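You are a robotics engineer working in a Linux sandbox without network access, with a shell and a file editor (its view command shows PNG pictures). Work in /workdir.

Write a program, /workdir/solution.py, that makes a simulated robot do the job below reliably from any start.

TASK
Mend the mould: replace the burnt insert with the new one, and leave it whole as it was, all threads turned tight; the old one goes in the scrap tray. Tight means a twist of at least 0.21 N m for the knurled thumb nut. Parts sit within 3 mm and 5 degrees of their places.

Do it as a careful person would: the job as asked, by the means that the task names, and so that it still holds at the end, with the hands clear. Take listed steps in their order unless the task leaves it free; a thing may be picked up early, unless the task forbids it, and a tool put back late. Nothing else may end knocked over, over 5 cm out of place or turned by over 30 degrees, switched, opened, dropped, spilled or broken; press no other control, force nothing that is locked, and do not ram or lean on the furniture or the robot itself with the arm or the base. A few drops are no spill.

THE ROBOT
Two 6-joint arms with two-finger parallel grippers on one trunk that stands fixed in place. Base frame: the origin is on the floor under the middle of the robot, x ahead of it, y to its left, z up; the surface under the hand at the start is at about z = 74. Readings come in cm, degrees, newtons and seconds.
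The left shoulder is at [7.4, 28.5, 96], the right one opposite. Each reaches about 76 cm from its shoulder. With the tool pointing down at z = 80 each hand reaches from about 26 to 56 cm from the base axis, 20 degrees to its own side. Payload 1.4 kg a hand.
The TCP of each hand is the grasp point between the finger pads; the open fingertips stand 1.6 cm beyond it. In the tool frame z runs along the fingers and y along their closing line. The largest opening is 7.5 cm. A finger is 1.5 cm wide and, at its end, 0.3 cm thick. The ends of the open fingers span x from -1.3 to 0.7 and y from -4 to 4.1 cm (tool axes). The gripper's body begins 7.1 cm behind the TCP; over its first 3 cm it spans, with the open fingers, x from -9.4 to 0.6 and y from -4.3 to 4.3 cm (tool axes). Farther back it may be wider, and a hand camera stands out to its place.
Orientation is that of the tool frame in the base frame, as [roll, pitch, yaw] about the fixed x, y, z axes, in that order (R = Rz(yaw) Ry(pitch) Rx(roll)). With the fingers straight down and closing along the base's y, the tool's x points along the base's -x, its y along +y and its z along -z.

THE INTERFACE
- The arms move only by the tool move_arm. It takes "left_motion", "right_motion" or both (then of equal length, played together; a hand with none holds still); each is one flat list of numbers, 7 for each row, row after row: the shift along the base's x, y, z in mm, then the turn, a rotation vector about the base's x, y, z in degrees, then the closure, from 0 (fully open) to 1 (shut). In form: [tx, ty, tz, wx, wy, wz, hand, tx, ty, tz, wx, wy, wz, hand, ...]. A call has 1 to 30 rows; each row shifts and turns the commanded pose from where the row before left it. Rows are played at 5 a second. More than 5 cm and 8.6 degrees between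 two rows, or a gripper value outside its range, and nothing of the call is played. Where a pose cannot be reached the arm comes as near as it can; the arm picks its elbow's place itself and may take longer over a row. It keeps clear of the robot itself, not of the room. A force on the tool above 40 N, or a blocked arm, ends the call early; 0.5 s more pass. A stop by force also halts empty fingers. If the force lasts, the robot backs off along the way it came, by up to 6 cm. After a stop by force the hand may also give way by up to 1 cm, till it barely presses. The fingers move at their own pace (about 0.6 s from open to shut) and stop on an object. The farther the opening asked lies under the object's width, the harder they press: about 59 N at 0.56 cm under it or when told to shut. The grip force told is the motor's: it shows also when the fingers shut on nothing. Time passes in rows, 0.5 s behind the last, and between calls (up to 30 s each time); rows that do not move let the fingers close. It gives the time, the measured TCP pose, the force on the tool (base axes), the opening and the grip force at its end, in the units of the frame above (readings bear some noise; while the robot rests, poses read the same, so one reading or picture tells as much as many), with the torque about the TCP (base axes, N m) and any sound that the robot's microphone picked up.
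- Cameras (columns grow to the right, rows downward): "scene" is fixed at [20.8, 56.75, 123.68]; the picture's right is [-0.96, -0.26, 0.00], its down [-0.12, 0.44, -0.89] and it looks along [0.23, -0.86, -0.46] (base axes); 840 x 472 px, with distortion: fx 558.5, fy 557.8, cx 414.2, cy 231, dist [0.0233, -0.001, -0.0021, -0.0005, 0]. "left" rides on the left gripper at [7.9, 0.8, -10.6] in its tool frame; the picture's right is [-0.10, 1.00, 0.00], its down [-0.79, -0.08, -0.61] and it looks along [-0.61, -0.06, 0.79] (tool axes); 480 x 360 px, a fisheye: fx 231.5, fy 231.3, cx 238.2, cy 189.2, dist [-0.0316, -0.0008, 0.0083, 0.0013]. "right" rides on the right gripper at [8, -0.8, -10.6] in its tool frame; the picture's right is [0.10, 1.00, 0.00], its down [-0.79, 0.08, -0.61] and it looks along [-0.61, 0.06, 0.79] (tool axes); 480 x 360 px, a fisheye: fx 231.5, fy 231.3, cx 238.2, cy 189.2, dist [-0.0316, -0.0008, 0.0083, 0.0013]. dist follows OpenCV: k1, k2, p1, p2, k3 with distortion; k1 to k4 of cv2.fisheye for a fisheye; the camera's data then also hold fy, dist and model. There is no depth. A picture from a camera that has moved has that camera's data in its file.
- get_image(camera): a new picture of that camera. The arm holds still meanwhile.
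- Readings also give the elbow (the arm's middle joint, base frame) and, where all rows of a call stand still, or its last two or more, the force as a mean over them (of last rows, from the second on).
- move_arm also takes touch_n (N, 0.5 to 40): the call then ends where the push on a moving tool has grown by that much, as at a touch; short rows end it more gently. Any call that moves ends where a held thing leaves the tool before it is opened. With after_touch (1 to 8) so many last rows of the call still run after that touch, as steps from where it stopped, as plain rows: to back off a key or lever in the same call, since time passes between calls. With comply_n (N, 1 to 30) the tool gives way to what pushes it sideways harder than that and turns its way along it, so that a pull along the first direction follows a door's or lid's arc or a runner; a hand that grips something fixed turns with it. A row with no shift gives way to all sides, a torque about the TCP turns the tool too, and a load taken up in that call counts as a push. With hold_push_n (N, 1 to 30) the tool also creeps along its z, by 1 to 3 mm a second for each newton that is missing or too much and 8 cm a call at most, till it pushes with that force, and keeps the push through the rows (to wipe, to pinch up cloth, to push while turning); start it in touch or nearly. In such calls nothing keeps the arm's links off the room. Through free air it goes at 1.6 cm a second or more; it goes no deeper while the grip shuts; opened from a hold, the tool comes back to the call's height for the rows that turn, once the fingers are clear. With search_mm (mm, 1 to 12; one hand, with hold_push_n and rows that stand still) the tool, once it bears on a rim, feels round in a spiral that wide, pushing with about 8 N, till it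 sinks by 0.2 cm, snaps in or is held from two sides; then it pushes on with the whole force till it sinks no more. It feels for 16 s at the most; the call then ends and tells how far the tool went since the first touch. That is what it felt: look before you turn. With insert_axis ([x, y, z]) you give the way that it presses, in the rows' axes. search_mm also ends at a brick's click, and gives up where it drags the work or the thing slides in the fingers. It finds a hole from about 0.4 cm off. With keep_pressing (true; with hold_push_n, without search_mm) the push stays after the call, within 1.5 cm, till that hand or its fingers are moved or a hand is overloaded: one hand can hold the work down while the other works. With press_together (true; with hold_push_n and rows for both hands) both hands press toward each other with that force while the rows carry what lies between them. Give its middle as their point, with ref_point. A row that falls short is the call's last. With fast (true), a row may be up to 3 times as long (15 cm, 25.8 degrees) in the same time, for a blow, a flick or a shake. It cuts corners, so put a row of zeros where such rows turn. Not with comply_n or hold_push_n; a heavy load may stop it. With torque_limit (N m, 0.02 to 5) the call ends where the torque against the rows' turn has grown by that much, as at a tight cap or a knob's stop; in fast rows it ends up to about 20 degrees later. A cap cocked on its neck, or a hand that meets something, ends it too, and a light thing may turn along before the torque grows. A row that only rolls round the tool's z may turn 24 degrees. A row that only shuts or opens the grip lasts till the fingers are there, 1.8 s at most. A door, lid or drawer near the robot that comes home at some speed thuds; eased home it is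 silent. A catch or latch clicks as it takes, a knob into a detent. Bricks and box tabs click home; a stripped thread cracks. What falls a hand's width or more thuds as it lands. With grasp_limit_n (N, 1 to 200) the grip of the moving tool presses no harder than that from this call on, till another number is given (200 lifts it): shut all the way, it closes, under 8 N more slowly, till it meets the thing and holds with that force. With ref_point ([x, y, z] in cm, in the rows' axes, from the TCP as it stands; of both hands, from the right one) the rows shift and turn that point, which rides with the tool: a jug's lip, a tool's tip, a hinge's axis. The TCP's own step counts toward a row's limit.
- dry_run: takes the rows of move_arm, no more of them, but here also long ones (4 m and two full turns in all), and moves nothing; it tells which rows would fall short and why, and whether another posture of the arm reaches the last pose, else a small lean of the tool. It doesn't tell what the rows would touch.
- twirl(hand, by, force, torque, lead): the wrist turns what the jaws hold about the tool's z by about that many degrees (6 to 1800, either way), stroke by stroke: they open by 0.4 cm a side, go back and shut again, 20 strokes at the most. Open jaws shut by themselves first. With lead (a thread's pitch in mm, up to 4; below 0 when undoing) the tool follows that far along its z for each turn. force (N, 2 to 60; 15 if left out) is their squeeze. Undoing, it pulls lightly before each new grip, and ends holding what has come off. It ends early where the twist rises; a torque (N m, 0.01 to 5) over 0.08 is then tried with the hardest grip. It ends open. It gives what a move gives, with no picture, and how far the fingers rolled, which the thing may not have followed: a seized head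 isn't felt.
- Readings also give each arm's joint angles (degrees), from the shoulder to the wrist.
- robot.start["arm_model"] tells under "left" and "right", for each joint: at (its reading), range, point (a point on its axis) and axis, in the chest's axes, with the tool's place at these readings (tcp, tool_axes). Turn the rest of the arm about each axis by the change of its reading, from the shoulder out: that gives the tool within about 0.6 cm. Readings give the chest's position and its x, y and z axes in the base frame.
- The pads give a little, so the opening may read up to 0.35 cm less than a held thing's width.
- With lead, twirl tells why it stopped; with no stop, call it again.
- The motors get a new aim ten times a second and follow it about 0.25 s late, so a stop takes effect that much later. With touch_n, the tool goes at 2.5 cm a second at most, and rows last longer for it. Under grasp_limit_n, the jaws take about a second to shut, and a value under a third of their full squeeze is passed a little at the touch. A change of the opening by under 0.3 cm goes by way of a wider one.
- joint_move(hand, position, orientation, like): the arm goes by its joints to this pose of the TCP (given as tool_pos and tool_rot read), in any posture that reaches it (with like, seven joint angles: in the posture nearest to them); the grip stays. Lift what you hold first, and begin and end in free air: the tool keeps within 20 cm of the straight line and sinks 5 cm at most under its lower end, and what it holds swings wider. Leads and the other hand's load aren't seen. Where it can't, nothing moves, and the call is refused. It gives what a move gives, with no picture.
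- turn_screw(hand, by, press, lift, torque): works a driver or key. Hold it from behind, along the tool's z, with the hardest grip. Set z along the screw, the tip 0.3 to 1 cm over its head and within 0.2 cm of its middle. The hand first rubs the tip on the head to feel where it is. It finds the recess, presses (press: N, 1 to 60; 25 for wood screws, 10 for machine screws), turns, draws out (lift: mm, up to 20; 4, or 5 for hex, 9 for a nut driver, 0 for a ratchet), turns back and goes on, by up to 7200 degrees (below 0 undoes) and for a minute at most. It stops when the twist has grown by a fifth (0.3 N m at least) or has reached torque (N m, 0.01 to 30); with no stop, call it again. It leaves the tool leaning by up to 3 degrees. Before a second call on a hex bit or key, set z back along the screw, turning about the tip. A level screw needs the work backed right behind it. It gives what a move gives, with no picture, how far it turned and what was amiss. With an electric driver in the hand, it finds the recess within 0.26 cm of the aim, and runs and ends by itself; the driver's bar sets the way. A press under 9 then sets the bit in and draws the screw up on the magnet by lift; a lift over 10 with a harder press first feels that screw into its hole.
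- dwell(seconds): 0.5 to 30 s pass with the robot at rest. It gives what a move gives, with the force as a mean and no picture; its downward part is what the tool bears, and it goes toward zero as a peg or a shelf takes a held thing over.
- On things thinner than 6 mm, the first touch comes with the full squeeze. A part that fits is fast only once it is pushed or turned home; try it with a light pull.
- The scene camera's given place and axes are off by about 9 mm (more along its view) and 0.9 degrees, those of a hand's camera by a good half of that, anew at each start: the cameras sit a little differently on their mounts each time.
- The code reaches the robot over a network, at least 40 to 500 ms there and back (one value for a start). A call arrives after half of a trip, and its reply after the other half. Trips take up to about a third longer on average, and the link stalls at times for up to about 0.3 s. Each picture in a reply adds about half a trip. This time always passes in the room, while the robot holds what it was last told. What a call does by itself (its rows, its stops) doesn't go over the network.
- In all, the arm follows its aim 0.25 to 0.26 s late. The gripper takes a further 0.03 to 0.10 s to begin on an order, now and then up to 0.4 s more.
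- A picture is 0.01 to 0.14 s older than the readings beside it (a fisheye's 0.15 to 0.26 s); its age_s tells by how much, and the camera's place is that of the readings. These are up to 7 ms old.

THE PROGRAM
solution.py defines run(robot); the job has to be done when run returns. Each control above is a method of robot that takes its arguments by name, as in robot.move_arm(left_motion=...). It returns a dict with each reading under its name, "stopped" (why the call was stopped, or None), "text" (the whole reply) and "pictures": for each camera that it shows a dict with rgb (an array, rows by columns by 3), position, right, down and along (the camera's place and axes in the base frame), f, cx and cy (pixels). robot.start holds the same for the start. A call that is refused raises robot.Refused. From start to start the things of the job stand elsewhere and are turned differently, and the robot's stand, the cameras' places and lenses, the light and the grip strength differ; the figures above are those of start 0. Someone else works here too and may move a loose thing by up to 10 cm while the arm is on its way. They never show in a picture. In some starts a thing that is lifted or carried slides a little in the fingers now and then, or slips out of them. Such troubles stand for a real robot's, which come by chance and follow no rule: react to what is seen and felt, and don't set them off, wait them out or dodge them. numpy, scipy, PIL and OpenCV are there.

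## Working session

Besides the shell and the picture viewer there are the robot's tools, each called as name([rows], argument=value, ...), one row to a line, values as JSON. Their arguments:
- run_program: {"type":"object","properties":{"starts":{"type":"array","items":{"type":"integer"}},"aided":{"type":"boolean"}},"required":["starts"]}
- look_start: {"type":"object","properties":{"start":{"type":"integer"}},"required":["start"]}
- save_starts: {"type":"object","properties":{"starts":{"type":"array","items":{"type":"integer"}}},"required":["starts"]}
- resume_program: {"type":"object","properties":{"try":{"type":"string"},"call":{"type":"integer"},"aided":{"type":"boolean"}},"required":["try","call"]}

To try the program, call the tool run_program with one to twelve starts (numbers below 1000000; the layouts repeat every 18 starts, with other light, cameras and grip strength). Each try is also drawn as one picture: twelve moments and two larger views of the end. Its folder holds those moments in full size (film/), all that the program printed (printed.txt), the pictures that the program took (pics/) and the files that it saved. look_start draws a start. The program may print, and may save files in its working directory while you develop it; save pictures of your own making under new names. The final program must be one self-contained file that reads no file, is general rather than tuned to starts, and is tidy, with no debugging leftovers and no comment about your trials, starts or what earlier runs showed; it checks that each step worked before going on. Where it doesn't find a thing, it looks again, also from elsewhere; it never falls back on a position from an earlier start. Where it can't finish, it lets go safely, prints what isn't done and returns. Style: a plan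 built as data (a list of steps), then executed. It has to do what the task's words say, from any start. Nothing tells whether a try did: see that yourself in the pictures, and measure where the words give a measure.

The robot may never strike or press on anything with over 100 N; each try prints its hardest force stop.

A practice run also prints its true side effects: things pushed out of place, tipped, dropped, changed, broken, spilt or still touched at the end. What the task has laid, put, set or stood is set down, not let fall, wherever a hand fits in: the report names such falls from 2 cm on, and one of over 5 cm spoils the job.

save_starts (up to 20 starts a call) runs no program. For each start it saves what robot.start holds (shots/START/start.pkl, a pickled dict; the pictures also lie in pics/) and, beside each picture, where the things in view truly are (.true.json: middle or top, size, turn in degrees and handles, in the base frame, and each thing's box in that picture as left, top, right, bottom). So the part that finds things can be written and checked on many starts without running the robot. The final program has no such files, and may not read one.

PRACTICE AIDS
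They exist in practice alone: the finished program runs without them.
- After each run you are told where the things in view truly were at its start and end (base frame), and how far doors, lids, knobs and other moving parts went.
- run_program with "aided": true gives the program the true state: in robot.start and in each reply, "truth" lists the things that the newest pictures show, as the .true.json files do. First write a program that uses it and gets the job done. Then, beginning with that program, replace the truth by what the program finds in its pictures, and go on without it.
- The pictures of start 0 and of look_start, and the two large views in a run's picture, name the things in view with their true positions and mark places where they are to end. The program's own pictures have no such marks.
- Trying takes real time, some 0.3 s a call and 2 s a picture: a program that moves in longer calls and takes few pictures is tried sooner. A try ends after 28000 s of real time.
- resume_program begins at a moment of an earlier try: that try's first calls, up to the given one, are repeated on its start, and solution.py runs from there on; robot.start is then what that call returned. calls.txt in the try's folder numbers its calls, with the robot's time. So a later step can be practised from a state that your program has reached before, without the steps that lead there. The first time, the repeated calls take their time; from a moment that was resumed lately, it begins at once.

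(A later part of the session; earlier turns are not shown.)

run_program(starts=[324,325,326,327,328,329,330,331,332,333,334,335], aided=true)

```text
start 324: the program ran to its end; ended at 1332 s after 523 calls; force stops 0; side effects: none; picture: runs/025_start324/film.png
truly, at the start (base frame, cm): insert middle [44.4, -9.5, 78.0], turned -90.0 degrees; insert middle [39.8, -40.1, 76.0], turned 35.0 degrees; insert middle [44.4, -24.5, 78.0], turned -90.0 degrees; insert middle [50.6, -9.5, 78.0], turned 90.0 degrees; insert middle [50.6, -17.0, 78.0], turned 90.0 degrees; insert middle [50.6, -24.5, 78.0], turned 90.0 degrees; clamp bar middle [47.5, -17.0, 80.3], turned -90.0 degrees; knurled thumb nut middle [47.5, -4.2, 80.1], turned -90.0 degrees; knurled thumb nut middle [47.5, -29.8, 80.1], turned -90.0 degrees; burnt insert middle [44.4, -17.0, 78.0], turned -90.0 degrees; mould scrap top [39.9, 7.4, 74.4], turned -72.0 degrees; jaw pad middle [25.5, 8.0, 75.7], turned -87.0 degrees; scrap tray middle [39.9, 7.4, 75.5], turned -72.0 degrees
truly, at the end (base frame, cm): insert middle [44.4, -9.5, 78.0], turned -90.0 degrees; insert middle [44.4, -17.1, 78.0], turned -90.0 degrees; insert middle [44.4, -24.5, 78.0], turned -90.0 degrees; insert middle [50.6, -9.5, 78.0], turned 90.0 degrees; insert middle [50.6, -17.0, 78.0], turned 90.0 degrees; insert middle [50.6, -24.5, 78.0], turned 90.0 degrees; clamp bar middle [47.4, -16.9, 80.3], turned -90.0 degrees; knurled thumb nut middle [47.5, -4.2, 80.1], turned -146.0 degrees; knurled thumb nut middle [47.5, -29.8, 80.1], turned -8.0 degrees; burnt insert middle [39.8, 7.5, 76.4], turned -163.0 degrees; mould scrap top [39.9, 7.6, 74.4], turned -73.0 degrees; jaw pad middle [25.5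, 8.0, 75.7], turned -87.0 degrees; scrap tray middle [39.9, 7.6, 75.5], turned -73.0 degrees; jaw pad middle [44.5, 63.5, 75.7], turned -90.0 degrees; gripper jaw middle [54.0, 63.5, 78.6], turned -90.0 degrees
Trying to take off the left nut: the left nut slipped out of the fingers.
Trying to put the burnt insert in the scrap tray: the burnt insert slipped out of the fingers.
Trying to put the burnt insert in the scrap tray: the fingers met something on the way down to the burnt insert.
Trying to put the burnt insert in the scrap tray: the burnt insert lies otherwise than it was seen before.
Trying to fit the new insert: the new insert slipped out of the fingers.
Trying to put the clamp bar back: the clamp bar slipped out of the fingers.
Trying to screw the left nut tight: the right arm stopped in row 9 (right hand): the held thing left the tool; the commanded pose is now the measured one.
The left nut is turned with 0.55 N m.
The right nut is turned with 0.51 N m.
done

start 325: the program ran to its end; ended at 1202 s after 529 calls; force stops 0; side effects: none; picture: runs/025_start325/film.png
truly, at the start (base frame, cm): insert middle [44.4, -4.5, 78.0], turned -90.0 degrees; insert middle [38.0, -33.5, 76.0], turned 32.0 degrees; insert middle [44.4, -19.5, 78.0], turned -90.0 degrees; insert middle [50.6, -4.5, 78.0], turned 90.0 degrees; insert middle [50.6, -12.0, 78.0], turned 90.0 degrees; insert middle [50.6, -19.5, 78.0], turned 90.0 degrees; clamp bar middle [47.5, -12.0, 80.3], turned -90.0 degrees; knurled thumb nut middle [47.5, 0.8, 80.1], turned -90.0 degrees; knurled thumb nut middle [47.5, -24.8, 80.1], turned -90.0 degrees; burnt insert middle [44.4, -12.0, 78.0], turned -90.0 degrees; mould scrap top [43.5, 13.3, 74.4], turned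 20.0 degrees; lock pin middle [34.0, 68.1, 75.6], turned -90.0 degrees; jaw pad middle [25.5, 13.0, 75.7], turned -87.0 degrees; jaw pad middle [44.5, 68.5, 75.7], turned -90.0 degrees; scrap tray middle [43.5, 13.3, 75.5], turned 20.0 degrees; gripper jaw middle [54.0, 68.5, 78.6], turned -90.0 degrees
truly, at the end (base frame, cm): insert middle [44.4, -4.5, 78.0], turned -90.0 degrees; insert middle [44.4, -12.0, 78.0], turned -90.0 degrees; insert middle [44.4, -19.5, 78.0], turned -90.0 degrees; insert middle [50.6, -4.5, 78.0], turned 90.0 degrees; insert middle [50.6, -12.0, 78.0], turned 90.0 degrees; insert middle [50.6, -19.5, 78.0], turned 90.0 degrees; clamp bar middle [47.5, -12.1, 80.3], turned -90.0 degrees; knurled thumb nut middle [47.5, 0.8, 80.1], turned -40.0 degrees; knurled thumb nut middle [47.5, -24.8, 80.1], turned -7.0 degrees; burnt insert middle [43.7, 13.4, 76.4], turned -24.0 degrees; mould scrap top [43.5, 13.3, 74.4], turned 20.0 degrees; jaw pad middle [25.5, 13.0, 75.7], turned -87.0 degrees; scrap tray middle [43.5, 13.3, 75.5], turned 20.0 degrees; lock pin middle [34.0, 68.1, 75.6], turned -90.0 degrees; black-tipped post strap middle [45.3, -65.5, 75.9], turned 0.0 degrees; jaw pad middle [44.5, 68.5, 75.7], turned -90.0 degrees
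Trying to lift off the clamp bar: the clamp bar slipped out of the fingers.
Trying to put the burnt insert in the scrap tray: the burnt insert slipped out of the fingers.
Trying to fit the new insert: the new insert slipped out of the fingers.
Trying to put the clamp bar back: the right arm let go for practice.
The left nut is turned with 0.50 N m.
The right nut is turned with 0.48 N m.
done

start 326: the program ran to its end; ended at 1222 s after 491 calls; force stops 0; side effects: none; picture: runs/025_start326/film.png
truly, at the start (base frame, cm): insert middle [44.4, 0.5, 78.0], turned -90.0 degrees; insert middle [33.9, -30.6, 76.0], turned 74.0 degrees; insert middle [44.4, -14.5, 78.0], turned -90.0 degrees; insert middle [50.6, 0.5, 78.0], turned 90.0 degrees; insert middle [50.6, -7.0, 78.0], turned 90.0 degrees; insert middle [50.6, -14.5, 78.0], turned 90.0 degrees; clamp bar middle [47.5, -7.0, 80.3], turned -90.0 degrees; knurled thumb nut middle [47.5, 5.8, 80.1], turned -90.0 degrees; knurled thumb nut middle [47.5, -19.8, 80.1], turned -90.0 degrees; burnt insert middle [44.4, -7.0, 78.0], turned -90.0 degrees; mould scrap top [44.4, 20.6, 74.4], turned -54.0 degrees; jaw pad middle [25.5, 18.0, 75.7], turned -87.0 degrees; lock pin middle [34.0, 73.1, 75.6], turned -90.0 degrees; scrap tray middle [44.4, 20.6, 75.5], turned -54.0 degrees; jaw pad middle [44.5, 73.5, 75.7], turned -90.0 degrees
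truly, at the end (base frame, cm): insert middle [44.4, 0.5, 78.0], turned -90.0 degrees; insert middle [44.5, -7.1, 78.0], turned -90.0 degrees; insert middle [44.4, -14.5, 78.0], turned -90.0 degrees; insert middle [50.6, 0.5, 78.0], turned 90.0 degrees; insert middle [50.6, -7.0, 78.0], turned 90.0 degrees; insert middle [50.6, -14.5, 78.0], turned 90.0 degrees; clamp bar middle [47.5, -7.1, 80.3], turned -90.0 degrees; knurled thumb nut middle [47.5, 5.8, 80.1], turned -22.0 degrees; knurled thumb nut middle [47.5, -19.8, 80.1], turned 6.0 degrees; burnt insert middle [44.7, 21.2, 76.4], turned -39.0 degrees; mould scrap top [44.4, 20.6, 74.4], turned -54.0 degrees; jaw pad middle [25.5, 18.0, 75.7], turned -87.0 degrees; scrap tray middle [44.4, 20.6, 75.5], turned -54.0 degrees; black-tipped post strap middle [45.3, -60.5, 75.9], turned 0.0 degrees; pasted negative plate middle [45.3, -68.5, 81.6], turned 0.0 degrees; pasted negative plate middle [45.3, -72.1, 81.6], turned 0.0 degrees
Trying to put the burnt insert in the scrap tray: the burnt insert slipped out of the fingers.
Trying to put the burnt insert in the scrap tray: the burnt insert slipped out of the fingers.
Trying to fit the new insert: the new insert slipped out of the fingers.
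Trying to put the clamp bar back: the clamp bar slipped out of the fingers.
The left nut is turned with 0.58 N m.
The right nut is turned with 0.49 N m.
done

start 327: the program ran to its end; ended at 1422 s after 620 calls; force stops 0; side effects: none; picture: runs/025_start327/film.png
truly, at the start (base frame, cm): insert middle [49.4, -9.5, 78.0], turned -90.0 degrees; insert middle [45.7, -37.7, 76.0], turned -46.0 degrees; insert middle [49.4, -24.5, 78.0], turned -90.0 degrees; insert middle [55.6, -9.5, 78.0], turned 90.0 degrees; insert middle [55.6, -17.0, 78.0], turned 90.0 degrees; insert middle [55.6, -24.5, 78.0], turned 90.0 degrees; clamp bar middle [52.5, -17.0, 80.3], turned -90.0 degrees; knurled thumb nut middle [52.5, -4.2, 80.1], turned -90.0 degrees; knurled thumb nut middle [52.5, -29.8, 80.1], turned -90.0 degrees; burnt insert middle [49.4, -17.0, 78.0], turned -90.0 degrees; mould scrap top [60.6, 10.9, 74.4], turned -86.0 degrees; jaw pad middle [30.5, 8.0, 75.7], turned -87.0 degrees; scrap tray middle [60.6, 10.9, 75.5], turned -86.0 degrees
truly, at the end (base frame, cm): insert middle [49.4, -9.5, 78.0], turned -90.0 degrees; insert middle [49.4, -17.1, 78.0], turned -89.0 degrees; insert middle [49.4, -24.5, 78.0], turned -90.0 degrees; insert middle [55.6, -9.5, 78.0], turned 90.0 degrees; insert middle [55.6, -17.0, 78.0], turned 90.0 degrees; insert middle [55.6, -24.5, 78.0], turned 90.0 degrees; clamp bar middle [52.4, -17.1, 80.3], turned -90.0 degrees; knurled thumb nut middle [52.5, -4.2, 80.1], turned 136.0 degrees; knurled thumb nut middle [52.5, -29.8, 80.1], turned -23.0 degrees; burnt insert middle [60.8, 10.9, 76.4], turned -86.0 degrees; mould scrap top [60.6, 10.9, 74.4], turned -86.0 degrees; jaw pad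 middle [30.5, 8.0, 75.7], turned -87.0 degrees; jaw pad middle [49.5, 63.5, 75.7], turned -90.0 degrees
Trying to lift off the clamp bar: the clamp bar slipped out of the fingers.
Trying to put the burnt insert in the scrap tray: the burnt insert slipped out of the fingers.
Trying to put the burnt insert in the scrap tray: the burnt insert does not stay upright.
Trying to fit the new insert: the new insert slipped out of the fingers.
Trying to put the clamp bar back: the right arm let go for practice.
Trying to screw the left nut tight: the right arm let go for practice.
The left nut is turned with 0.55 N m.
The right nut is turned with 0.58 N m.
done

start 328: the program ran to its end; ended at 1392 s after 542 calls; force stops 0; side effects: none; picture: runs/025_start328/film.png
truly, at the start (base frame, cm): insert middle [44.4, 0.5, 78.0], turned -90.0 degrees; insert middle [27.5, -11.8, 76.0], turned -57.0 degrees; insert middle [44.4, -14.5, 78.0], turned -90.0 degrees; insert middle [50.6, 0.5, 78.0], turned 90.0 degrees; insert middle [50.6, -7.0, 78.0], turned 90.0 degrees; insert middle [50.6, -14.5, 78.0], turned 90.0 degrees; clamp bar middle [47.5, -7.0, 80.3], turned -90.0 degrees; knurled thumb nut middle [47.5, 5.8, 80.1], turned -90.0 degrees; knurled thumb nut middle [47.5, -19.8, 80.1], turned -90.0 degrees; burnt insert middle [44.4, -7.0, 78.0], turned -90.0 degrees; mould scrap top [49.1, 24.0, 74.4], turned -128.0 degrees; jaw pad middle [25.5, 18.0, 75.7], turned -87.0 degrees; scrap tray middle [49.1, 24.0, 75.5], turned -128.0 degrees; black-tipped post strap middle [45.3, -60.5, 75.9], turned 0.0 degrees; pasted negative plate middle [45.3, -68.5, 81.6], turned 0.0 degrees; pasted negative plate middle [45.3, -72.1, 81.6],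 turned 0.0 degrees
truly, at the end (base frame, cm): insert middle [44.4, 0.5, 78.0], turned -90.0 degrees; insert middle [44.4, -7.0, 78.0], turned -90.0 degrees; insert middle [44.4, -14.5, 78.0], turned -90.0 degrees; insert middle [50.6, 0.5, 78.0], turned 90.0 degrees; insert middle [50.6, -7.0, 78.0], turned 90.0 degrees; insert middle [50.6, -14.5, 78.0], turned 90.0 degrees; clamp bar middle [47.5, -6.9, 80.3], turned -90.0 degrees; knurled thumb nut middle [47.5, 5.8, 80.1], turned -16.0 degrees; knurled thumb nut middle [47.5, -19.8, 80.1], turned 137.0 degrees; burnt insert middle [48.2, 22.9, 76.4], turned -39.0 degrees; mould scrap top [49.1, 24.0, 74.4], turned -128.0 degrees; jaw pad middle [25.5, 18.0, 75.7], turned -87.0 degrees; scrap tray middle [49.1, 24.0, 75.5], turned -128.0 degrees; black-tipped post strap middle [45.3, -60.5, 75.9], turned 0.0 degrees; pasted negative plate middle [45.3, -68.5, 81.6], turned 0.0 degrees; pasted negative plate middle [45.3, -72.1, 81.6], turned 0.0 degrees
Trying to lift off the clamp bar: the clamp bar slipped out of the fingers.
Trying to put the burnt insert in the scrap tray: the burnt insert slipped out of the fingers.
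Trying to put the burnt insert in the scrap tray: no hand can take the burnt insert from where it lies.
Trying to put the burnt insert in the scrap tray: the burnt insert lies otherwise than it was seen before.
Trying to put the burnt insert in the scrap tray: the burnt insert lies otherwise than it was seen before.
Trying to fit the new insert: the new insert slipped out of the fingers.
The left nut is turned with 0.47 N m.
Trying to screw the right nut tight: the right nut slipped out of the fingers.
The right nut is turned with 0.49 N m.
done

start 329: the program ran to its end; ended at 1261 s after 539 calls; force stops 0; side effects: none; picture: runs/025_start329/film.png
truly, at the start (base frame, cm): insert middle [44.4, 0.5, 78.0], turned -90.0 degrees; insert middle [34.4, -25.0, 76.0], turned 161.0 degrees; insert middle [44.4, -14.5, 78.0], turned -90.0 degrees; insert middle [50.6, 0.5, 78.0], turned 90.0 degrees; insert middle [50.6, -7.0, 78.0], turned 90.0 degrees; insert middle [50.6, -14.5, 78.0], turned 90.0 degrees; clamp bar middle [47.5, -7.0, 80.3], turned -90.0 degrees; knurled thumb nut middle [47.5, 5.8, 80.1], turned -90.0 degrees; knurled thumb nut middle [47.5, -19.8, 80.1], turned -90.0 degrees; burnt insert middle [44.4, -7.0, 78.0], turned -90.0 degrees; mould scrap top [48.4, 24.8, 74.4], turned -113.0 degrees; jaw pad middle [25.5, 18.0, 75.7], turned -87.0 degrees; scrap tray middle [48.4, 24.8, 75.5], turned -113.0 degrees; black-tipped post strap middle [45.3, -60.5, 75.9], turned 0.0 degrees; pasted negative plate middle [45.3, -68.5, 81.6], turned 0.0 degrees; pasted negative plate middle [45.3, -72.1, 81.6], turned 0.0 degrees
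truly, at the end (base frame, cm): insert middle [44.4, 0.5, 78.0], turned -90.0 degrees; insert middle [44.4, -7.1, 78.0], turned -90.0 degrees; insert middle [44.4, -14.5, 78.0], turned -90.0 degrees; insert middle [50.6, 0.5, 78.0], turned 90.0 degrees; insert middle [50.6, -7.0, 78.0], turned 90.0 degrees; insert middle [50.6, -14.5, 78.0], turned 90.0 degrees; clamp bar middle [47.4, -7.1, 80.3], turned -90.0 degrees; knurled thumb nut middle [47.5, 5.8, 80.1], turned -30.0 degrees; knurled thumb nut middle [47.5, -19.8, 80.1], turned -4.0 degrees; burnt insert middle [48.8, 25.2, 76.4], turned -24.0 degrees; mould scrap top [48.4, 24.8, 74.4], turned -113.0 degrees; jaw pad middle [25.5, 18.0, 75.7], turned -87.0 degrees; scrap tray middle [48.4, 24.8, 75.5], turned -113.0 degrees; black-tipped post strap middle [45.3, -60.5, 75.9], turned 0.0 degrees; pasted negative plate middle [45.3, -68.5, 81.6], turned 0.0 degrees
Trying to take off the left nut: the left arm let go for practice.
Trying to lift off the clamp bar: the clamp bar slipped out of the fingers.
Trying to put the burnt insert in the scrap tray: the burnt insert slipped out of the fingers.
Trying to fit the new insert: the new insert lies otherwise than it was seen before.
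Trying to put the clamp bar back: the right arm let go for practice.
The left nut is turned with 0.60 N m.
The right nut is turned with 0.52 N m.
done

start 330: the program ran to its end; ended at 1234 s after 530 calls; force stops 0; side effects: none; picture: runs/025_start330/film.png
truly, at the start (base frame, cm): insert middle [44.4, 5.5, 78.0], turned -90.0 degrees; insert middle [52.1, -25.7, 76.0], turned 160.0 degrees; insert middle [44.4, -9.5, 78.0], turned -90.0 degrees; insert middle [50.6, 5.5, 78.0], turned 90.0 degrees; insert middle [50.6, -2.0, 78.0], turned 90.0 degrees; insert middle [50.6, -9.5, 78.0], turned 90.0 degrees; clamp bar middle [47.5, -2.0, 80.3], turned -90.0 degrees; knurled thumb nut middle [47.5, 10.8, 80.1], turned -90.0 degrees; knurled thumb nut middle [47.5, -14.8, 80.1], turned -90.0 degrees; burnt insert middle [44.4, -2.0, 78.0], turned -90.0 degrees; mould scrap top [39.0, 20.3, 74.4], turned -93.0 degrees; jaw pad middle [25.5, 23.0, 75.7], turned -87.0 degrees; scrap tray middle [39.0, 20.3, 75.5], turned -93.0 degrees
truly, at the end (base frame, cm): insert middle [44.4, 5.5, 78.0], turned -90.0 degrees; insert middle [44.4, -2.1, 78.0], turned -90.0 degrees; insert middle [44.4, -9.5, 78.0], turned -90.0 degrees; insert middle [50.6, 5.5, 78.0], turned 90.0 degrees; insert middle [50.6, -2.0, 78.0], turned 90.0 degrees; insert middle [50.6, -9.5, 78.0], turned 90.0 degrees; clamp bar middle [47.4, -2.1, 80.3], turned -90.0 degrees; knurled thumb nut middle [47.5, 10.8, 80.1], turned -28.0 degrees; knurled thumb nut middle [47.5, -14.8, 80.1], turned 2.0 degrees; burnt insert middle [38.7, 20.6, 76.4], turned -3.0 degrees; mould scrap top [39.0, 20.3, 74.4], turned -93.0 degrees; jaw pad middle [25.5, 23.0,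 75.7], turned -87.0 degrees; scrap tray middle [39.0, 20.3, 75.5], turned -93.0 degrees; black-tipped post strap middle [45.3, -55.5, 75.9], turned 0.0 degrees; pasted negative plate middle [45.3, -63.5, 81.6], turned 0.0 degrees; pasted negative plate middle [45.3, -67.1, 81.6], turned 0.0 degrees
Trying to take off the right nut: the right nut slipped out of the fingers.
Trying to lift off the clamp bar: the clamp bar slipped out of the fingers.
Trying to fit the new insert: the new insert slipped out of the fingers.
Trying to fit the new insert: the new insert slipped out of the fingers.
Trying to put the clamp bar back: the clamp bar slipped out of the fingers.
The left nut is turned with 0.49 N m.
The right nut is turned with 0.57 N m.
done

start 331: the program ran to its end; ended at 1041 s after 463 calls; force stops 0; side effects: none; picture: runs/025_start331/film.png
truly, at the start (base frame, cm): insert middle [44.4, 5.5, 78.0], turned -90.0 degrees; insert middle [32.6, 7.8, 76.0], turned 75.0 degrees; insert middle [44.4, -9.5, 78.0], turned -90.0 degrees; insert middle [50.6, 5.5, 78.0], turned 90.0 degrees; insert middle [50.6, -2.0, 78.0], turned 90.0 degrees; insert middle [50.6, -9.5, 78.0], turned 90.0 degrees; clamp bar middle [47.5, -2.0, 80.3], turned -90.0 degrees; knurled thumb nut middle [47.5, 10.8, 80.1], turned -90.0 degrees; knurled thumb nut middle [47.5, -14.8, 80.1], turned -90.0 degrees; burnt insert middle [44.4, -2.0, 78.0], turned -90.0 degrees; mould scrap top [39.4, 27.9, 74.4], turned -117.0 degrees; jaw pad middle [25.5, 23.0, 75.7], turned -87.0 degrees; scrap tray middle [39.4, 27.9, 75.5], turned -117.0 degrees; pasted negative plate middle [45.3, -63.5, 81.6], turned 0.0 degrees; black-tipped post strap middle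 [45.3, -55.5, 75.9], turned 0.0 degrees; pasted negative plate middle [45.3, -67.1, 81.6], turned 0.0 degrees
truly, at the end (base frame, cm): insert middle [44.4, 5.5, 78.0], turned -90.0 degrees; insert middle [44.4, -2.1, 78.0], turned -89.0 degrees; insert middle [44.4, -9.5, 78.0], turned -90.0 degrees; insert middle [50.6, 5.5, 78.0], turned 90.0 degrees; insert middle [50.6, -2.0, 78.0], turned 90.0 degrees; insert middle [50.6, -9.5, 78.0], turned 90.0 degrees; clamp bar middle [47.4, -2.1, 80.3], turned -90.0 degrees; knurled thumb nut middle [47.5, 10.8, 80.1], turned -25.0 degrees; knurled thumb nut middle [47.5, -14.8, 80.1], turned 5.0 degrees; burnt insert middle [39.4, 28.2, 76.4], turned 2.0 degrees; mould scrap top [39.4, 27.9, 74.4], turned -117.0 degrees; jaw pad middle [25.5, 23.0, 75.7], turned -87.0 degrees; scrap tray middle [39.4, 27.9, 75.5], turned -117.0 degrees; black-tipped post strap middle [45.3, -55.5, 75.9], turned 0.0 degrees; pasted negative plate middle [45.3, -63.5, 81.6], turned 0.0 degrees; pasted negative plate middle [45.3, -67.1, 81.6], turned 0.0 degrees
Trying to put the burnt insert in the scrap tray: the burnt insert slipped out of the fingers.
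Trying to fit the new insert: the new insert slipped out of the fingers.
Trying to put the clamp bar back: the clamp bar slipped out of the fingers.
Trying to put the clamp bar back: the clamp bar slipped out of the fingers.
The left nut is turned with 0.54 N m.
The right nut is turned with 0.47 N m.
done

start 332: the program ran to its end; ended at 1410 s after 558 calls; force stops 0; side effects: none; picture: runs/025_start332/film.png
truly, at the start (base frame, cm): insert middle [44.4, -4.5, 78.0], turned -90.0 degrees; insert middle [42.1, -34.0, 76.0], turned 64.0 degrees; insert middle [44.4, -19.5, 78.0], turned -90.0 degrees; insert middle [50.6, -4.5, 78.0], turned 90.0 degrees; insert middle [50.6, -12.0, 78.0], turned 90.0 degrees; insert middle [50.6, -19.5, 78.0], turned 90.0 degrees; clamp bar middle [47.5, -12.0, 80.3], turned -90.0 degrees; knurled thumb nut middle [47.5, 0.8, 80.1], turned -90.0 degrees; knurled thumb nut middle [47.5, -24.8, 80.1], turned -90.0 degrees; burnt insert middle [44.4, -12.0, 78.0], turned -90.0 degrees; mould scrap top [57.2, 14.5, 74.4], turned -80.0 degrees; jaw pad middle [25.5, 13.0, 75.7], turned -87.0 degrees; scrap tray middle [57.2, 14.5, 75.5], turned -80.0 degrees; leaflet middle [67.8, -18.0, 87.3], turned -95.0 degrees
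truly, at the end (base frame, cm): insert middle [44.4, -4.5, 78.0], turned -90.0 degrees; insert middle [44.3, -12.0, 78.0], turned -90.0 degrees; insert middle [44.4, -19.5, 78.0], turned -90.0 degrees; insert middle [50.6, -4.5, 78.0], turned 90.0 degrees; insert middle [50.6, -12.0, 78.0], turned 90.0 degrees; insert middle [50.6, -19.5, 78.0], turned 90.0 degrees; clamp bar middle [47.4, -12.0, 80.3], turned -90.0 degrees; knurled thumb nut middle [47.5, 0.8, 80.1], turned -82.0 degrees; burnt insert middle [57.1, 14.5, 76.4], turned -95.0 degrees; mould scrap top [57.2, 14.5, 74.4], turned -80.0 degrees; jaw pad middle [25.5, 13.0, 75.7], turned -87.0 degrees; scrap tray middle [57.2, 14.5, 75.5], turned -80.0 degrees; black-tipped post strap middle [45.3, -65.5, 75.9], turned 0.0 degrees; gripper jaw middle [54.0, 68.5, 78.6], turned -90.0 degrees
Trying to lift off the clamp bar: the clamp bar slipped out of the fingers.
Trying to put the burnt insert in the scrap tray: the burnt insert slipped out of the fingers.
Trying to fit the new insert: the new insert slipped out of the fingers.
Trying to put the clamp bar back: the clamp bar slipped out of the fingers.
The left nut is turned with 0.56 N m.
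The right nut is turned with 0.56 N m.
done

start 333: the program ran to its end; ended at 1136 s after 491 calls; force stops 0; side effects: none; picture: runs/025_start333/film.png
truly, at the start (base frame, cm): insert middle [44.4, -9.5, 78.0], turned -90.0 degrees; insert middle [29.1, -36.0, 76.0], turned 31.0 degrees; insert middle [44.4, -24.5, 78.0], turned -90.0 degrees; insert middle [50.6, -9.5, 78.0], turned 90.0 degrees; insert middle [50.6, -17.0, 78.0], turned 90.0 degrees; insert middle [50.6, -24.5, 78.0], turned 90.0 degrees; clamp bar middle [47.5, -17.0, 80.3], turned -90.0 degrees; knurled thumb nut middle [47.5, -4.2, 80.1], turned -90.0 degrees; knurled thumb nut middle [47.5, -29.8, 80.1], turned -90.0 degrees; burnt insert middle [44.4, -17.0, 78.0], turned -90.0 degrees; mould scrap top [50.4, 15.1, 74.4], turned -65.0 degrees; jaw pad middle [25.5, 8.0, 75.7], turned -87.0 degrees; scrap tray middle [50.4, 15.1, 75.5], turned -65.0 degrees
truly, at the end (base frame, cm): insert middle [44.4, -9.5, 78.0], turned -90.0 degrees; insert middle [44.3, -17.0, 78.0], turned -90.0 degrees; insert middle [44.4, -24.5, 78.0], turned -90.0 degrees; insert middle [50.6, -9.5, 78.0], turned 90.0 degrees; insert middle [50.6, -17.0, 78.0], turned 90.0 degrees; insert middle [50.6, -24.5, 78.0], turned 90.0 degrees; clamp bar middle [47.4, -17.0, 80.3], turned -90.0 degrees; knurled thumb nut middle [47.5, -4.2, 80.1], turned 42.0 degrees; knurled thumb nut middle [47.5, -29.8, 80.1], turned 2.0 degrees; burnt insert middle [50.7, 15.1, 76.4], turned -35.0 degrees; mould scrap top [50.4, 15.1, 74.4], turned -65.0 degrees; lock pin middle [34.0, 63.1, 75.6], turned -90.0 degrees; jaw pad middle [25.5, 8.0, 75.7], turned -87.0 degrees; jaw pad middle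 [44.5, 63.5, 75.7], turned -90.0 degrees; scrap tray middle [50.4, 15.1, 75.5], turned -65.0 degrees; gripper jaw middle [54.0, 63.5, 78.6], turned -90.0 degrees
Trying to lift off the clamp bar: the clamp bar slipped out of the fingers.
Trying to lift off the clamp bar: something is in the way under the clamp bar.
Trying to put the burnt insert in the scrap tray: the right arm let go for practice.
Trying to fit the new insert: the new insert slipped out of the fingers.
The left nut is turned with 0.46 N m.
The right nut is turned with 0.48 N m.
done

start 334: the program ran to its end; ended at 423 s after 185 calls; force stops 0; side effects: none; picture: runs/025_start334/film.png
truly, at the start (base frame, cm): insert middle [49.4, -9.5, 78.0], turned -90.0 degrees; insert middle [53.1, -48.5, 76.0], turned 101.0 degrees; insert middle [49.4, -24.5, 78.0], turned -90.0 degrees; insert middle [55.6, -9.5, 78.0], turned 90.0 degrees; insert middle [55.6, -17.0, 78.0], turned 90.0 degrees; insert middle [55.6, -24.5, 78.0], turned 90.0 degrees; clamp bar middle [52.5, -17.0, 80.3], turned -90.0 degrees; knurled thumb nut middle [52.5, -4.2, 80.1], turned -90.0 degrees; knurled thumb nut middle [52.5, -29.8, 80.1], turned -90.0 degrees; burnt insert middle [49.4, -17.0, 78.0], turned -90.0 degrees; mould scrap top [46.6, 8.2, 74.4], turned -106.0 degrees; jaw pad middle [30.5, 8.0, 75.7], turned -87.0 degrees; scrap tray middle [46.6, 8.2, 75.5], turned -106.0 degrees
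truly, at the end (base frame, cm): insert middle [49.4, -9.5, 78.0], turned -90.0 degrees; insert middle [53.1, -48.5, 76.0], turned 101.0 degrees; insert middle [49.4, -24.5, 78.0], turned -90.0 degrees; insert middle [55.6, -9.5, 78.0], turned 90.0 degrees; insert middle [55.6, -17.0, 78.0], turned 90.0 degrees; insert middle [55.6, -24.5, 78.0], turned 90.0 degrees; clamp bar middle [52.4, -17.0, 80.3], turned -90.0 degrees; knurled thumb nut middle [39.8, -7.5, 75.5], turned 86.0 degrees; knurled thumb nut middle [52.6, -39.5, 75.0], turned -71.0 degrees; burnt insert middle [49.4, -17.0, 78.0], turned -90.0 degrees; jaw pad middle [30.5, 8.0, 75.7], turned -87.0 degrees; scrap tray middle [46.7, 8.4, 75.5], turned -107.0 degrees; leaflet middle [74.0, -6.7, 87.3], turned -79.0 degrees
Trying to take off the left nut: the left nut slipped out of the fingers.
Trying to take off the left nut: no hand can take the left nut from where it lies.
solution.py:398: RuntimeWarning: invalid value encountered in arccos
  angle = np.arctan2(own_eye[1], own_eye[0]) + side * np.arccos(radius / norm(own_eye[:2]))
solution.py:240: RuntimeWarning: invalid value encountered in cast
  whole = np.clip(np.round(at), 0, limit).astype(int)
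 in self.slope(blur))
    ^^^^^^
  File "solution.py", line 268, in <genexpr>
    dx, dy = (self.lookup(image, at) for image in self.slope(blur))
              ~~~~~~~~~~~^^^^^^^^^^^
  File "solution.py", line 241, in lookup
    return image[whole[..., 1], whole[..., 0]]
           ~~~~~^^^^^^^^^^^^^^^^^^^^^^^^^^^^^^
IndexError: index -9223372036854775808 is out of bounds for axis 0 with size 360

start 335: the program ran to its end; ended at 1357 s after 513 calls; force stops 0; side effects: none; picture: runs/025_start335/film.png
truly, at the start (base frame, cm): insert middle [44.4, -4.5, 78.0], turned -90.0 degrees; insert middle [28.1, -24.0, 76.0], turned 139.0 degrees; insert middle [44.4, -19.5, 78.0], turned -90.0 degrees; insert middle [50.6, -4.5, 78.0], turned 90.0 degrees; insert middle [50.6, -12.0, 78.0], turned 90.0 degrees; insert middle [50.6, -19.5, 78.0], turned 90.0 degrees; clamp bar middle [47.5, -12.0, 80.3], turned -90.0 degrees; knurled thumb nut middle [47.5, 0.8, 80.1], turned -90.0 degrees; knurled thumb nut middle [47.5, -24.8, 80.1], turned -90.0 degrees; burnt insert middle [44.4, -12.0, 78.0], turned -90.0 degrees; mould scrap top [51.4, 12.0, 74.4], turned 117.0 degrees; lock pin middle [34.0, 68.1, 75.6], turned -90.0 degrees; jaw pad middle [25.5, 13.0, 75.7], turned -87.0 degrees; jaw pad middle [44.5, 68.5, 75.7], turned -90.0 degrees; gripper jaw middle [54.0, 68.5, 78.6], turned -90.0 degrees; scrap tray middle [51.4, 12.0, 75.5], turned 117.0 degrees
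truly, at the end (base frame, cm): insert middle [44.4, -4.5, 78.0], turned -90.0 degrees; insert middle [44.4, -12.0, 78.0], turned -90.0 degrees; insert middle [44.4, -19.5, 78.0], turned -90.0 degrees; insert middle [50.6, -4.5, 78.0], turned 90.0 degrees; insert middle [50.6, -12.0, 78.0], turned 90.0 degrees; insert middle [50.6, -19.5, 78.0], turned 90.0 degrees; clamp bar middle [47.4, -12.0, 80.3], turned -90.0 degrees; knurled thumb nut middle [47.5, 0.8, 80.1], turned 112.0 degrees; knurled thumb nut middle [47.5, -24.8, 80.1], turned -15.0 degrees; burnt insert middle [51.4, 12.4, 76.4], turned 12.0 degrees; mould scrap top [51.4, 12.0, 74.4], turned 117.0 degrees; jaw pad middle [25.5, 13.0, 75.7], turned -87.0 degrees; lock pin middle [34.0, 68.1, 75.6], turned -90.0 degrees; scrap tray middle [51.4, 12.0, 75.5], turned 117.0 degrees; black-tipped post strap middle [45.3, -65.5, 75.9], turned 0.0 degrees; jaw pad middle [44.5, 68.5, 75.7], turned -90.0 degrees
Trying to take off the left nut: the left nut slipped out of the fingers.
Trying to lift off the clamp bar: the clamp bar slipped out of the fingers.
Trying to put the burnt insert in the scrap tray: the burnt insert slipped out of the fingers.
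Trying to fit the new insert: the new insert slipped out of the fingers.
Trying to put the clamp bar back: the clamp bar slipped out of the fingers.
The left nut is turned with 0.47 N m.
The right nut is turned with 0.48 N m.
done
```

```bash
cd /workdir/dev; cat src/30_shapes.py; cat tv.sh
```

```text
# ---------------------------------------------------------------- shapes of the parts and the hand
# Each part's origin lies in the middle of its underside, z up. The mould's y runs along its
# bar; an insert's x points from its body to its heel. Heights count from the table.

TABLE_Z, FULL_OPENING = 74.0, 7.5
SEAT_Z, BLOCK_Z, BAR_Z, NUT_Z, STUD_TIP_Z = 2.0, 4.0, 4.27, 5.07, 6.12
STUD_Y, POCKET_X, POCKET_Y = 12.8, 3.1, 7.5
NUT_RADIUS, NUT_HEIGHT, NUT_COLLAR = 1.42, 2.11, 0.76
PITCH, THREAD_LENGTH = 0.125, 0.76
PINCH, ALL_ROUND = shift(0.15, 0, -0.85), np.arange(-180, 180, 6)


class Shape:
    """Edges that show in pictures and boxes that fill the body. rounds are cylinders about its z,
    each as radius, bottom and top."""

    def __init__(self, edges, boxes, rounds=()):
        self.edges, self.boxes, self.rounds = np.vstack(edges), np.array(boxes, float), rounds
        self.pieces = np.array([grid(x, y, box[4:]) for box in self.boxes
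                                for x in self.cuts(*box[:2]) for y in self.cuts(*box[2:4])])
        self.points = np.unique(self.pieces.reshape(-1, 3), axis=0)
        self.middle = (self.points.min(0) + self.points.max(0)) / 2
        self.extent = np.ptp(self.points, axis=0)
        inside = grid(*[(0.12, 0.5, 0.88)] * 3)
        self.filling = np.vstack([piece[0] + inside * (piece[-1] - piece[0]) for piece in self.pieces])

    @staticmethod
    def cuts(low, high):
        marks = np.linspace(low, high, int(np.ceil((high - low) / 4)) + 1)
        return list(zip(marks, marks[1:]))

    def visible(self, frame, eye, others=()):
        """Edge samples that neither the body nor the other things hide from the eye."""
        edges, own_eye = self.edges, apply(inverse(frame), eye)
        for radius, bottom, top in self.rounds:
            if norm(own_eye[:2]) > 0.3 * norm(own_eye):
                for side in (-1, 1):
                    angle = np.arctan2(own_eye[1], own_eye[0]) + side * np.arccos(radius / norm(own_eye[:2]))
                    x, y = radius * np.cos(angle), radius * np.sin(angle)
                    edges = np.vstack([edges, line((x, y, bottom), (x, y, top), int(3 * (top - bottom)), 0.2)])
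        edges = edges[~behind(edges[:, :3], own_eye, self.boxes)]
        return edges[~hidden(apply(frame, edges[:, :3]), eye, others)]

    def grounded(self, frames, level=TABLE_Z):
        """The frames, raised or lowered so that the body's lowest point is at a level."""
        return shift(z=level - apply(frames, self.points)[..., 2].min(-1)) @ frames


class Part(Shape):
    """A shape that is handled.

    weight is in N, widths are those between jaws that close along its x, y and z, and alike are
    the turns that leave it as it is. grips are tool poses for when it stands upright; odd_grips
    (a stack for each closing line) serve when it has fallen. falls are the ways it may then lie,
    and stages those in which it can be let go to get it upright again, the best first.
    """

    def __init__(self, shape, weight, widths, alike, grips, odd_grips, falls, stages):
        super().__init__(*shape)
        self.weight, self.widths, self.alike = weight, widths, spin(np.array(alike, float))
        self.grips, self.odd_grips, self.falls, self.stages = grips, odd_grips, falls, stages

    def width(self, grip):
        return self.widths[np.abs(grip[:3, 1]).argmax()]


def hidden(points, eye, things):
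    """Which points of the world the things hide from the eye."""
    result = np.zeros(len(points), bool)
    for thing in things:
        back = inverse(thing.pose)
        result |= behind(apply(back, points), apply(back, eye), thing.shape.boxes)
    return result


def grips_round(centre, yaws, tilts, distance=0.0):
    """Tool poses that pinch a part at some distance from a centre, coming from many directions."""
    return shift(*centre) @ hand_down(*grid(yaws, tilts).T) @ shift(z=-distance) @ PINCH


def tipped(*turns):
    """Poses turned by each (x, y) in degrees: first about y, then about x."""
    about_x, about_y = np.array(turns, float).T
    return turn(0, about_x) @ turn(1, about_y)


def insert_shape(marks):
    edges = [rectangle(-2.3, 1.3, -1.61, 1.61, 4.0, 6, 6), line((2.3, -1.6, 2.27), (2.3, 1.6, 2.27), 5),
             rectangle(-2.3, 2.3, -1.6, 1.6, 0.0, 4, 3)]
    for y in (-1.6, 1.6):
        edges += [line((1.3, y, 2.27), (2.3, y, 2.27), 2, 0.3), line((-2.3, y, 0), (-2.3, y, 4), 4, 0.15),
                  line((1.3, y, 2.27), (1.3, y, 4), 2, 0.3), line((2.3, y, 0), (2.3, y, 2.27), 2, 0.3)]
    if marks:
        edges += [circle((-1.19, 0, 4.0), 0.57, 10), rectangle(-0.21, 0.9, -1.19, 1.19, 4.0, 1, 4)]
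    boxes = [(-2.3, 1.3, -1.6, 1.6, 0, 4.0), (1.2, 2.3, -1.6, 1.6, 0, 2.27)]
    ways = np.array([(1, 0), (-1, 0), (0, 1), (0, -1)])
    return Part((edges, boxes), 3.9, (4.6, 3.2, 4.0), [0],
                grips_round((-0.45, 0, 2.0), (0, 180), np.arange(-16, 45, 6), 1.2),
                [grips_round((-0.45, 0, 2.0), (0, 180), ALL_ROUND, 0.8), grips_round((0, 0, 1.5), (90, -90), ALL_ROUND)],
                tipped(*90 * ways, (180, 0)),
                [tipped((0, 0)), tipped(*10 * ways), tipped(*20 * ways), tipped(*28 * ways), tipped(*90 * ways), tipped(*108 * ways)])


def mould_shape():
    edges = [rectangle(-7.4, 7.4, -15.18, 15.18, 1.95, 14, 28), rectangle(-5.89, 5.89, -11.2, 11.2, BLOCK_Z, 14, 22)]
    boxes = [(-7.4, 7.4, -15.18, 15.18, 0, 1.95), (-5.89, 5.89, -11.2, 11.2, 0, BLOCK_Z), (7.4, 9.6, -9, 9, 0, 1.7)]
    for end in (-1, 1):
        edges.append(line((-2, end * 14.77, BAR_Z), (2, end * 14.77, BAR_Z), 4))
        boxes += [(-2, 2, *sorted((end * 11.2, end * 14.77)), 0, BAR_Z),
                  (-0.4, 0.4, end * STUD_Y - 0.4, end * STUD_Y + 0.4, 0, STUD_TIP_Z)]
        for side in (-1, 1):
            edges += [circle((side * 5.8, end * 13.5, 2.56), 0.22, 6),
                      line((side * 2, end * 11.2, BAR_Z), (side * 2, end * 14.77, BAR_Z), 4)]
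    return Shape(edges, boxes)


def nut_shape():
    edges = [circle((0, 0, NUT_HEIGHT), NUT_RADIUS, 32), circle((0, 0, NUT_HEIGHT), 0.43, 12),
             circle((0, 0, NUT_COLLAR), NUT_RADIUS, 32), circle((0, 0, 0), 0.8, 14), circle((0, 0, 0), 0.43, 8)]
    boxes = [(-x, x, -y, y, NUT_COLLAR, NUT_HEIGHT) for x, y in ((1.36, 0.5), (1.03, 1.03), (0.5, 1.36))]
    boxes += [(-x, x, -y, y, 0, NUT_COLLAR) for x, y in ((0.72, 0.4), (0.4, 0.72))]
    rounds = [(NUT_RADIUS, NUT_COLLAR, NUT_HEIGHT), (0.8, 0, NUT_COLLAR)]
    return Part((edges, boxes, rounds), 0.7, (2.8, 2.8, NUT_HEIGHT), wrap(np.arange(0, 360, 15)),
                grips_round((0, 0, NUT_HEIGHT - 0.65), [0], (10, 15, 20, 25, 30)),
                [np.vstack([grips_round((0, 0, z), [0], ALL_ROUND) for z in (1.45, 0.95)])],
                tipped((0, 47), (0, 90), (0, 135), (0, 180)),
                [tipped((0, 0))] + [tipped((0, angle), (0, -angle)) for angle in (10, 18, 90, 104)])


def bar_shape():
    edges = [rectangle(-1.65, 1.65, -14.6, 14.6, 0.8, 8, 26), rectangle(-1.65, 1.65, -14.6, 14.6, 0, 6, 16),
             rectangle(-0.58, 0.58, -8.44, 8.44, 4.0, 7, 16)]
    for end in (-1, 1):
        edges += [line((-0.58, end * 8.44, 0.8), (0.58, end * 8.44, 0.8), 7), circle((0, end * STUD_Y, 0.8), 0.5, 10)]
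        edges += [line((x, end * 8.44, 0.8), (x, end * 8.44, 4.0), 3, 0.25) for x in (-0.58, 0.58)]
    boxes = [(-1.65, 1.65, -14.6, 14.6, 0, 0.8), (-0.58, 0.58, -8.44, 8.44, 0, 4.0)]
    flange = shift(-1.45, 0, 0.4) @ turn(1, -90) @ grips_round((0, 0, 0), (90, -90), (0, 10))
    return Part((edges, boxes), 3.9, (1.16, 29.2, 0.8), (0, 180),
                grips_round((0, 0, 2.95), (90, -90), (-4, 2, 8, 14, 20)),
                [grips_round((0, 0, 2.95), (90, -90), np.arange(-16, 33, 8)), flange],
                tipped(*grid((0, 7, -7), (0, 25, -25, 50, -50, 80, -80, 108, -108))),
                [tipped((0, 0))] + [tipped((0, angle), (0, -angle)) for angle in (25, 35, 43)])


def tray_shape():
    sides = [moved(spin(angle), line((-6, 6, z), (6, 6, z), 12, 0.14)) for angle in (0, 90, 180, 270) for z in (0.2, 3)]
    return Shape(sides, [(-6, 6, -6, 6, 0, 0.4), (-6, -5.7, -6, 6, 0, 3), (5.7, 6, -6, 6, 0, 3),
                         (-6, 6, -6, -5.7, 0, 3), (-6, 6, 5.7, 6, 0, 3)])


MOULD, BAR, NUT, TRAY = mould_shape(), bar_shape(), nut_shape(), tray_shape()
INSERT, BURNT = insert_shape(True), insert_shape(False)
TUMBLES = combined(tipped(*grid(range(0, 90, 15), [0]), *grid([0], range(15, 90, 15))),
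                   pose(axes=Rotation.create_group("O").as_matrix()))
BAR_ENDS = grid([0], (-14, 14), [0.8])
HOSE_NIPPLES = np.array([grid((7.4, 9.8), (y - 1.2, y + 1.2), (0, 2)) for y in (-6, 6)])
POCKETS = [shift(side * POCKET_X, row * POCKET_Y, SEAT_Z) @ spin(0 if side < 0 else 180)
           for side in (-1, 1) for row in (-1, 0, 1)]
STAND = Shape([np.zeros((0, 6))], [(-10, 17, -46, 46, 0, 14)])
HAND_CORNERS = np.vstack([grid([0], (-4, 4), [1.6]), grid((-9.4, 0.7), (-4.4, 4.4), (-6, -14)),
                          grid([10.7], (-2.2, 2.2), [-9.8])])

# Outlines of the right hand's shut fingers in tool axes: the side that the finger opens to,
# the corners, and the samples between them. The left hand is the mirror image.
FINGER_OUTLINES = [
    (-1, [(0.34, -2.52, -6.43), (0.61, -2.36, -5.01), (0.67, -0.72, -1.23), (0.60, -0.26, 1.53),
          (0.58, -0.02, 1.71), (-0.71, 0.06, 1.38), (-4.35, -0.15, -2.93)], [6, 10, 8, 1, 3, 14]),
    (1, [(-4.40, 0.17, -3.11), (-0.68, 0.01, 1.46), (0.59, 0.06, 1.60), (0.63, 0.30, 1.55),
         (0.65, 0.78, -1.17), (0.66, 2.53, -5.39), (0.62, 2.55, -5.90)], [14, 3, 1, 8, 10, 3]),
    (-1, [(0.66, 1.0, -6.36), (0.68, 3.2, -6.37)], [8]),
]
FINGER_PIECES = [
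    [(0.65, 0, 1.6), (0.65, 0.3, 1.6), (-0.7, 0, 1.5), (-0.7, 0.3, 1.5),
     (0.65, 0, -1.2), (0.65, 0.78, -1.2), (-2.9, 0, -1.2), (-2.9, 0.4, -1.2)],
    [(0.65, 0, -1.2), (0.65, 0.78, -1.2), (-2.9, 0, -1.2), (0.65, 2.55, -5.2),
     (-7.0, 0, -5.4), (0.65, 0, -7.2), (0.65, 2.55, -7.2), (-7.0, 2.55, -7.2)],
]


def finger_edges(side, width):
    edges = []
    for way, corners, counts in FINGER_OUTLINES:
        corners = np.array(corners) + (0, way * width / 2, 0)
        for start, end, count in zip(corners, corners[1:], counts):
            edges.append(line(start, end, count, 0.15 if count > 3 else 0.3))
    edges = np.vstack(edges if width > 7 else edges[:-1])
    return edges * (1, -1, 1, -1, 1, -1) if side == "left" else edges


def gripper_pieces(side, width):
    """Convex pieces, as points in tool axes, that cover what the hand's camera sees of the hand."""
    mirror = (1, -1 if side == "left" else 1, 1)
    pieces = [(np.array(piece) + (0, width / 2, 0)) * (1, way, 1) for piece in FINGER_PIECES for way in (-1, 1)]
    pieces.append(grid((0.7, -1), np.linspace(-2.5, 3.7, 5) - width / 2, (-6.35, -8)))
    pieces += [grid((0.7, -4), (y, y + 2.2), (-7.5, -12)) for y in (-4.4, -2.2, 0, 2.2)]
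    return [piece * mirror for piece in pieces]


def hand_points(width):
    """Points in tool axes that cover the fingers, the gripper's body and the camera."""
    near = [(0.65, 0.3, 1.6), (0.65, 0.8, -1.2), (0.65, 2.5, -5.3)]
    far = [(0.65, 0.3, 1.6), (-0.7, 0.3, 1.5), (-4.4, 0.5, -3.0), (-9.4, 0.5, -5.6)]
    finger = np.vstack([np.linspace(a, b, 6) for edge in (near, far) for a, b in zip(edge, edge[1:])])
    finger = np.vstack([finger + (0, width / 2, 0), finger[-18:-6] * (1, 0, 1) + (0, width / 2, 0)])
    body = grid(np.linspace(-9.4, 0.7, 5), np.linspace(-4.4, 4.4, 5), [-7.0])
    wrist = grid((-11, 0), (-4.5, 4.5), (-14, -21, -28))
    camera = grid((7.2, 9, 10.7), (-2.2, 0, 2.2), [-9.8])
    return np.vstack([finger, finger * (1, -1, 1), body, wrist, camera])


def find_camera_mount(side, shots):
    """The camera's pose in tool axes, from pictures (view, jaw opening) of the fingers.
    Each view comes with its eye at the nominal mount."""
    nominal = shots[0][0].eye
    for view, _ in shots:
        view.eye = np.eye(4)
    guess = inverse(nominal)
    steps = grid(*[span(1.2, 0.15)] * 3, [0], [0], [0])
    view, width = shots[0]
    start = best_poses(view, finger_edges(side, width), nudged(guess, steps), 1.5, 1, signed=True)[0][1]
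    sights = [(view, lambda _, width=width: finger_edges(side, width)) for view, width in shots]
    fit = fit_edges(sights, start, guess, [0.5] * 3 + [0.35] * 3, signed=True)
    fit.pose = inverse(fit.pose)
    return fit
#!/bin/bash
# tv.sh RUN FROMCALL TOCALL [width]: compact trace
awk -v a=$2 -v b=$3 '{c=substr($2,2)+0; if(c>=a&&c<=b)print}' /workdir/runs/$1/trace.txt | sed -E 's/ +/ /g; s/\[ /[/g; s/ \]/]/g; s/(^|[ [-])0\./\1./g; s/ [0-9.]+s$//; s/\[(left nut|right nut|new insert|burnt insert|clamp bar|scrap tray) true/[T/; s/^ ?[0-9.]+ //' | cut -c1-${4:-200}
```

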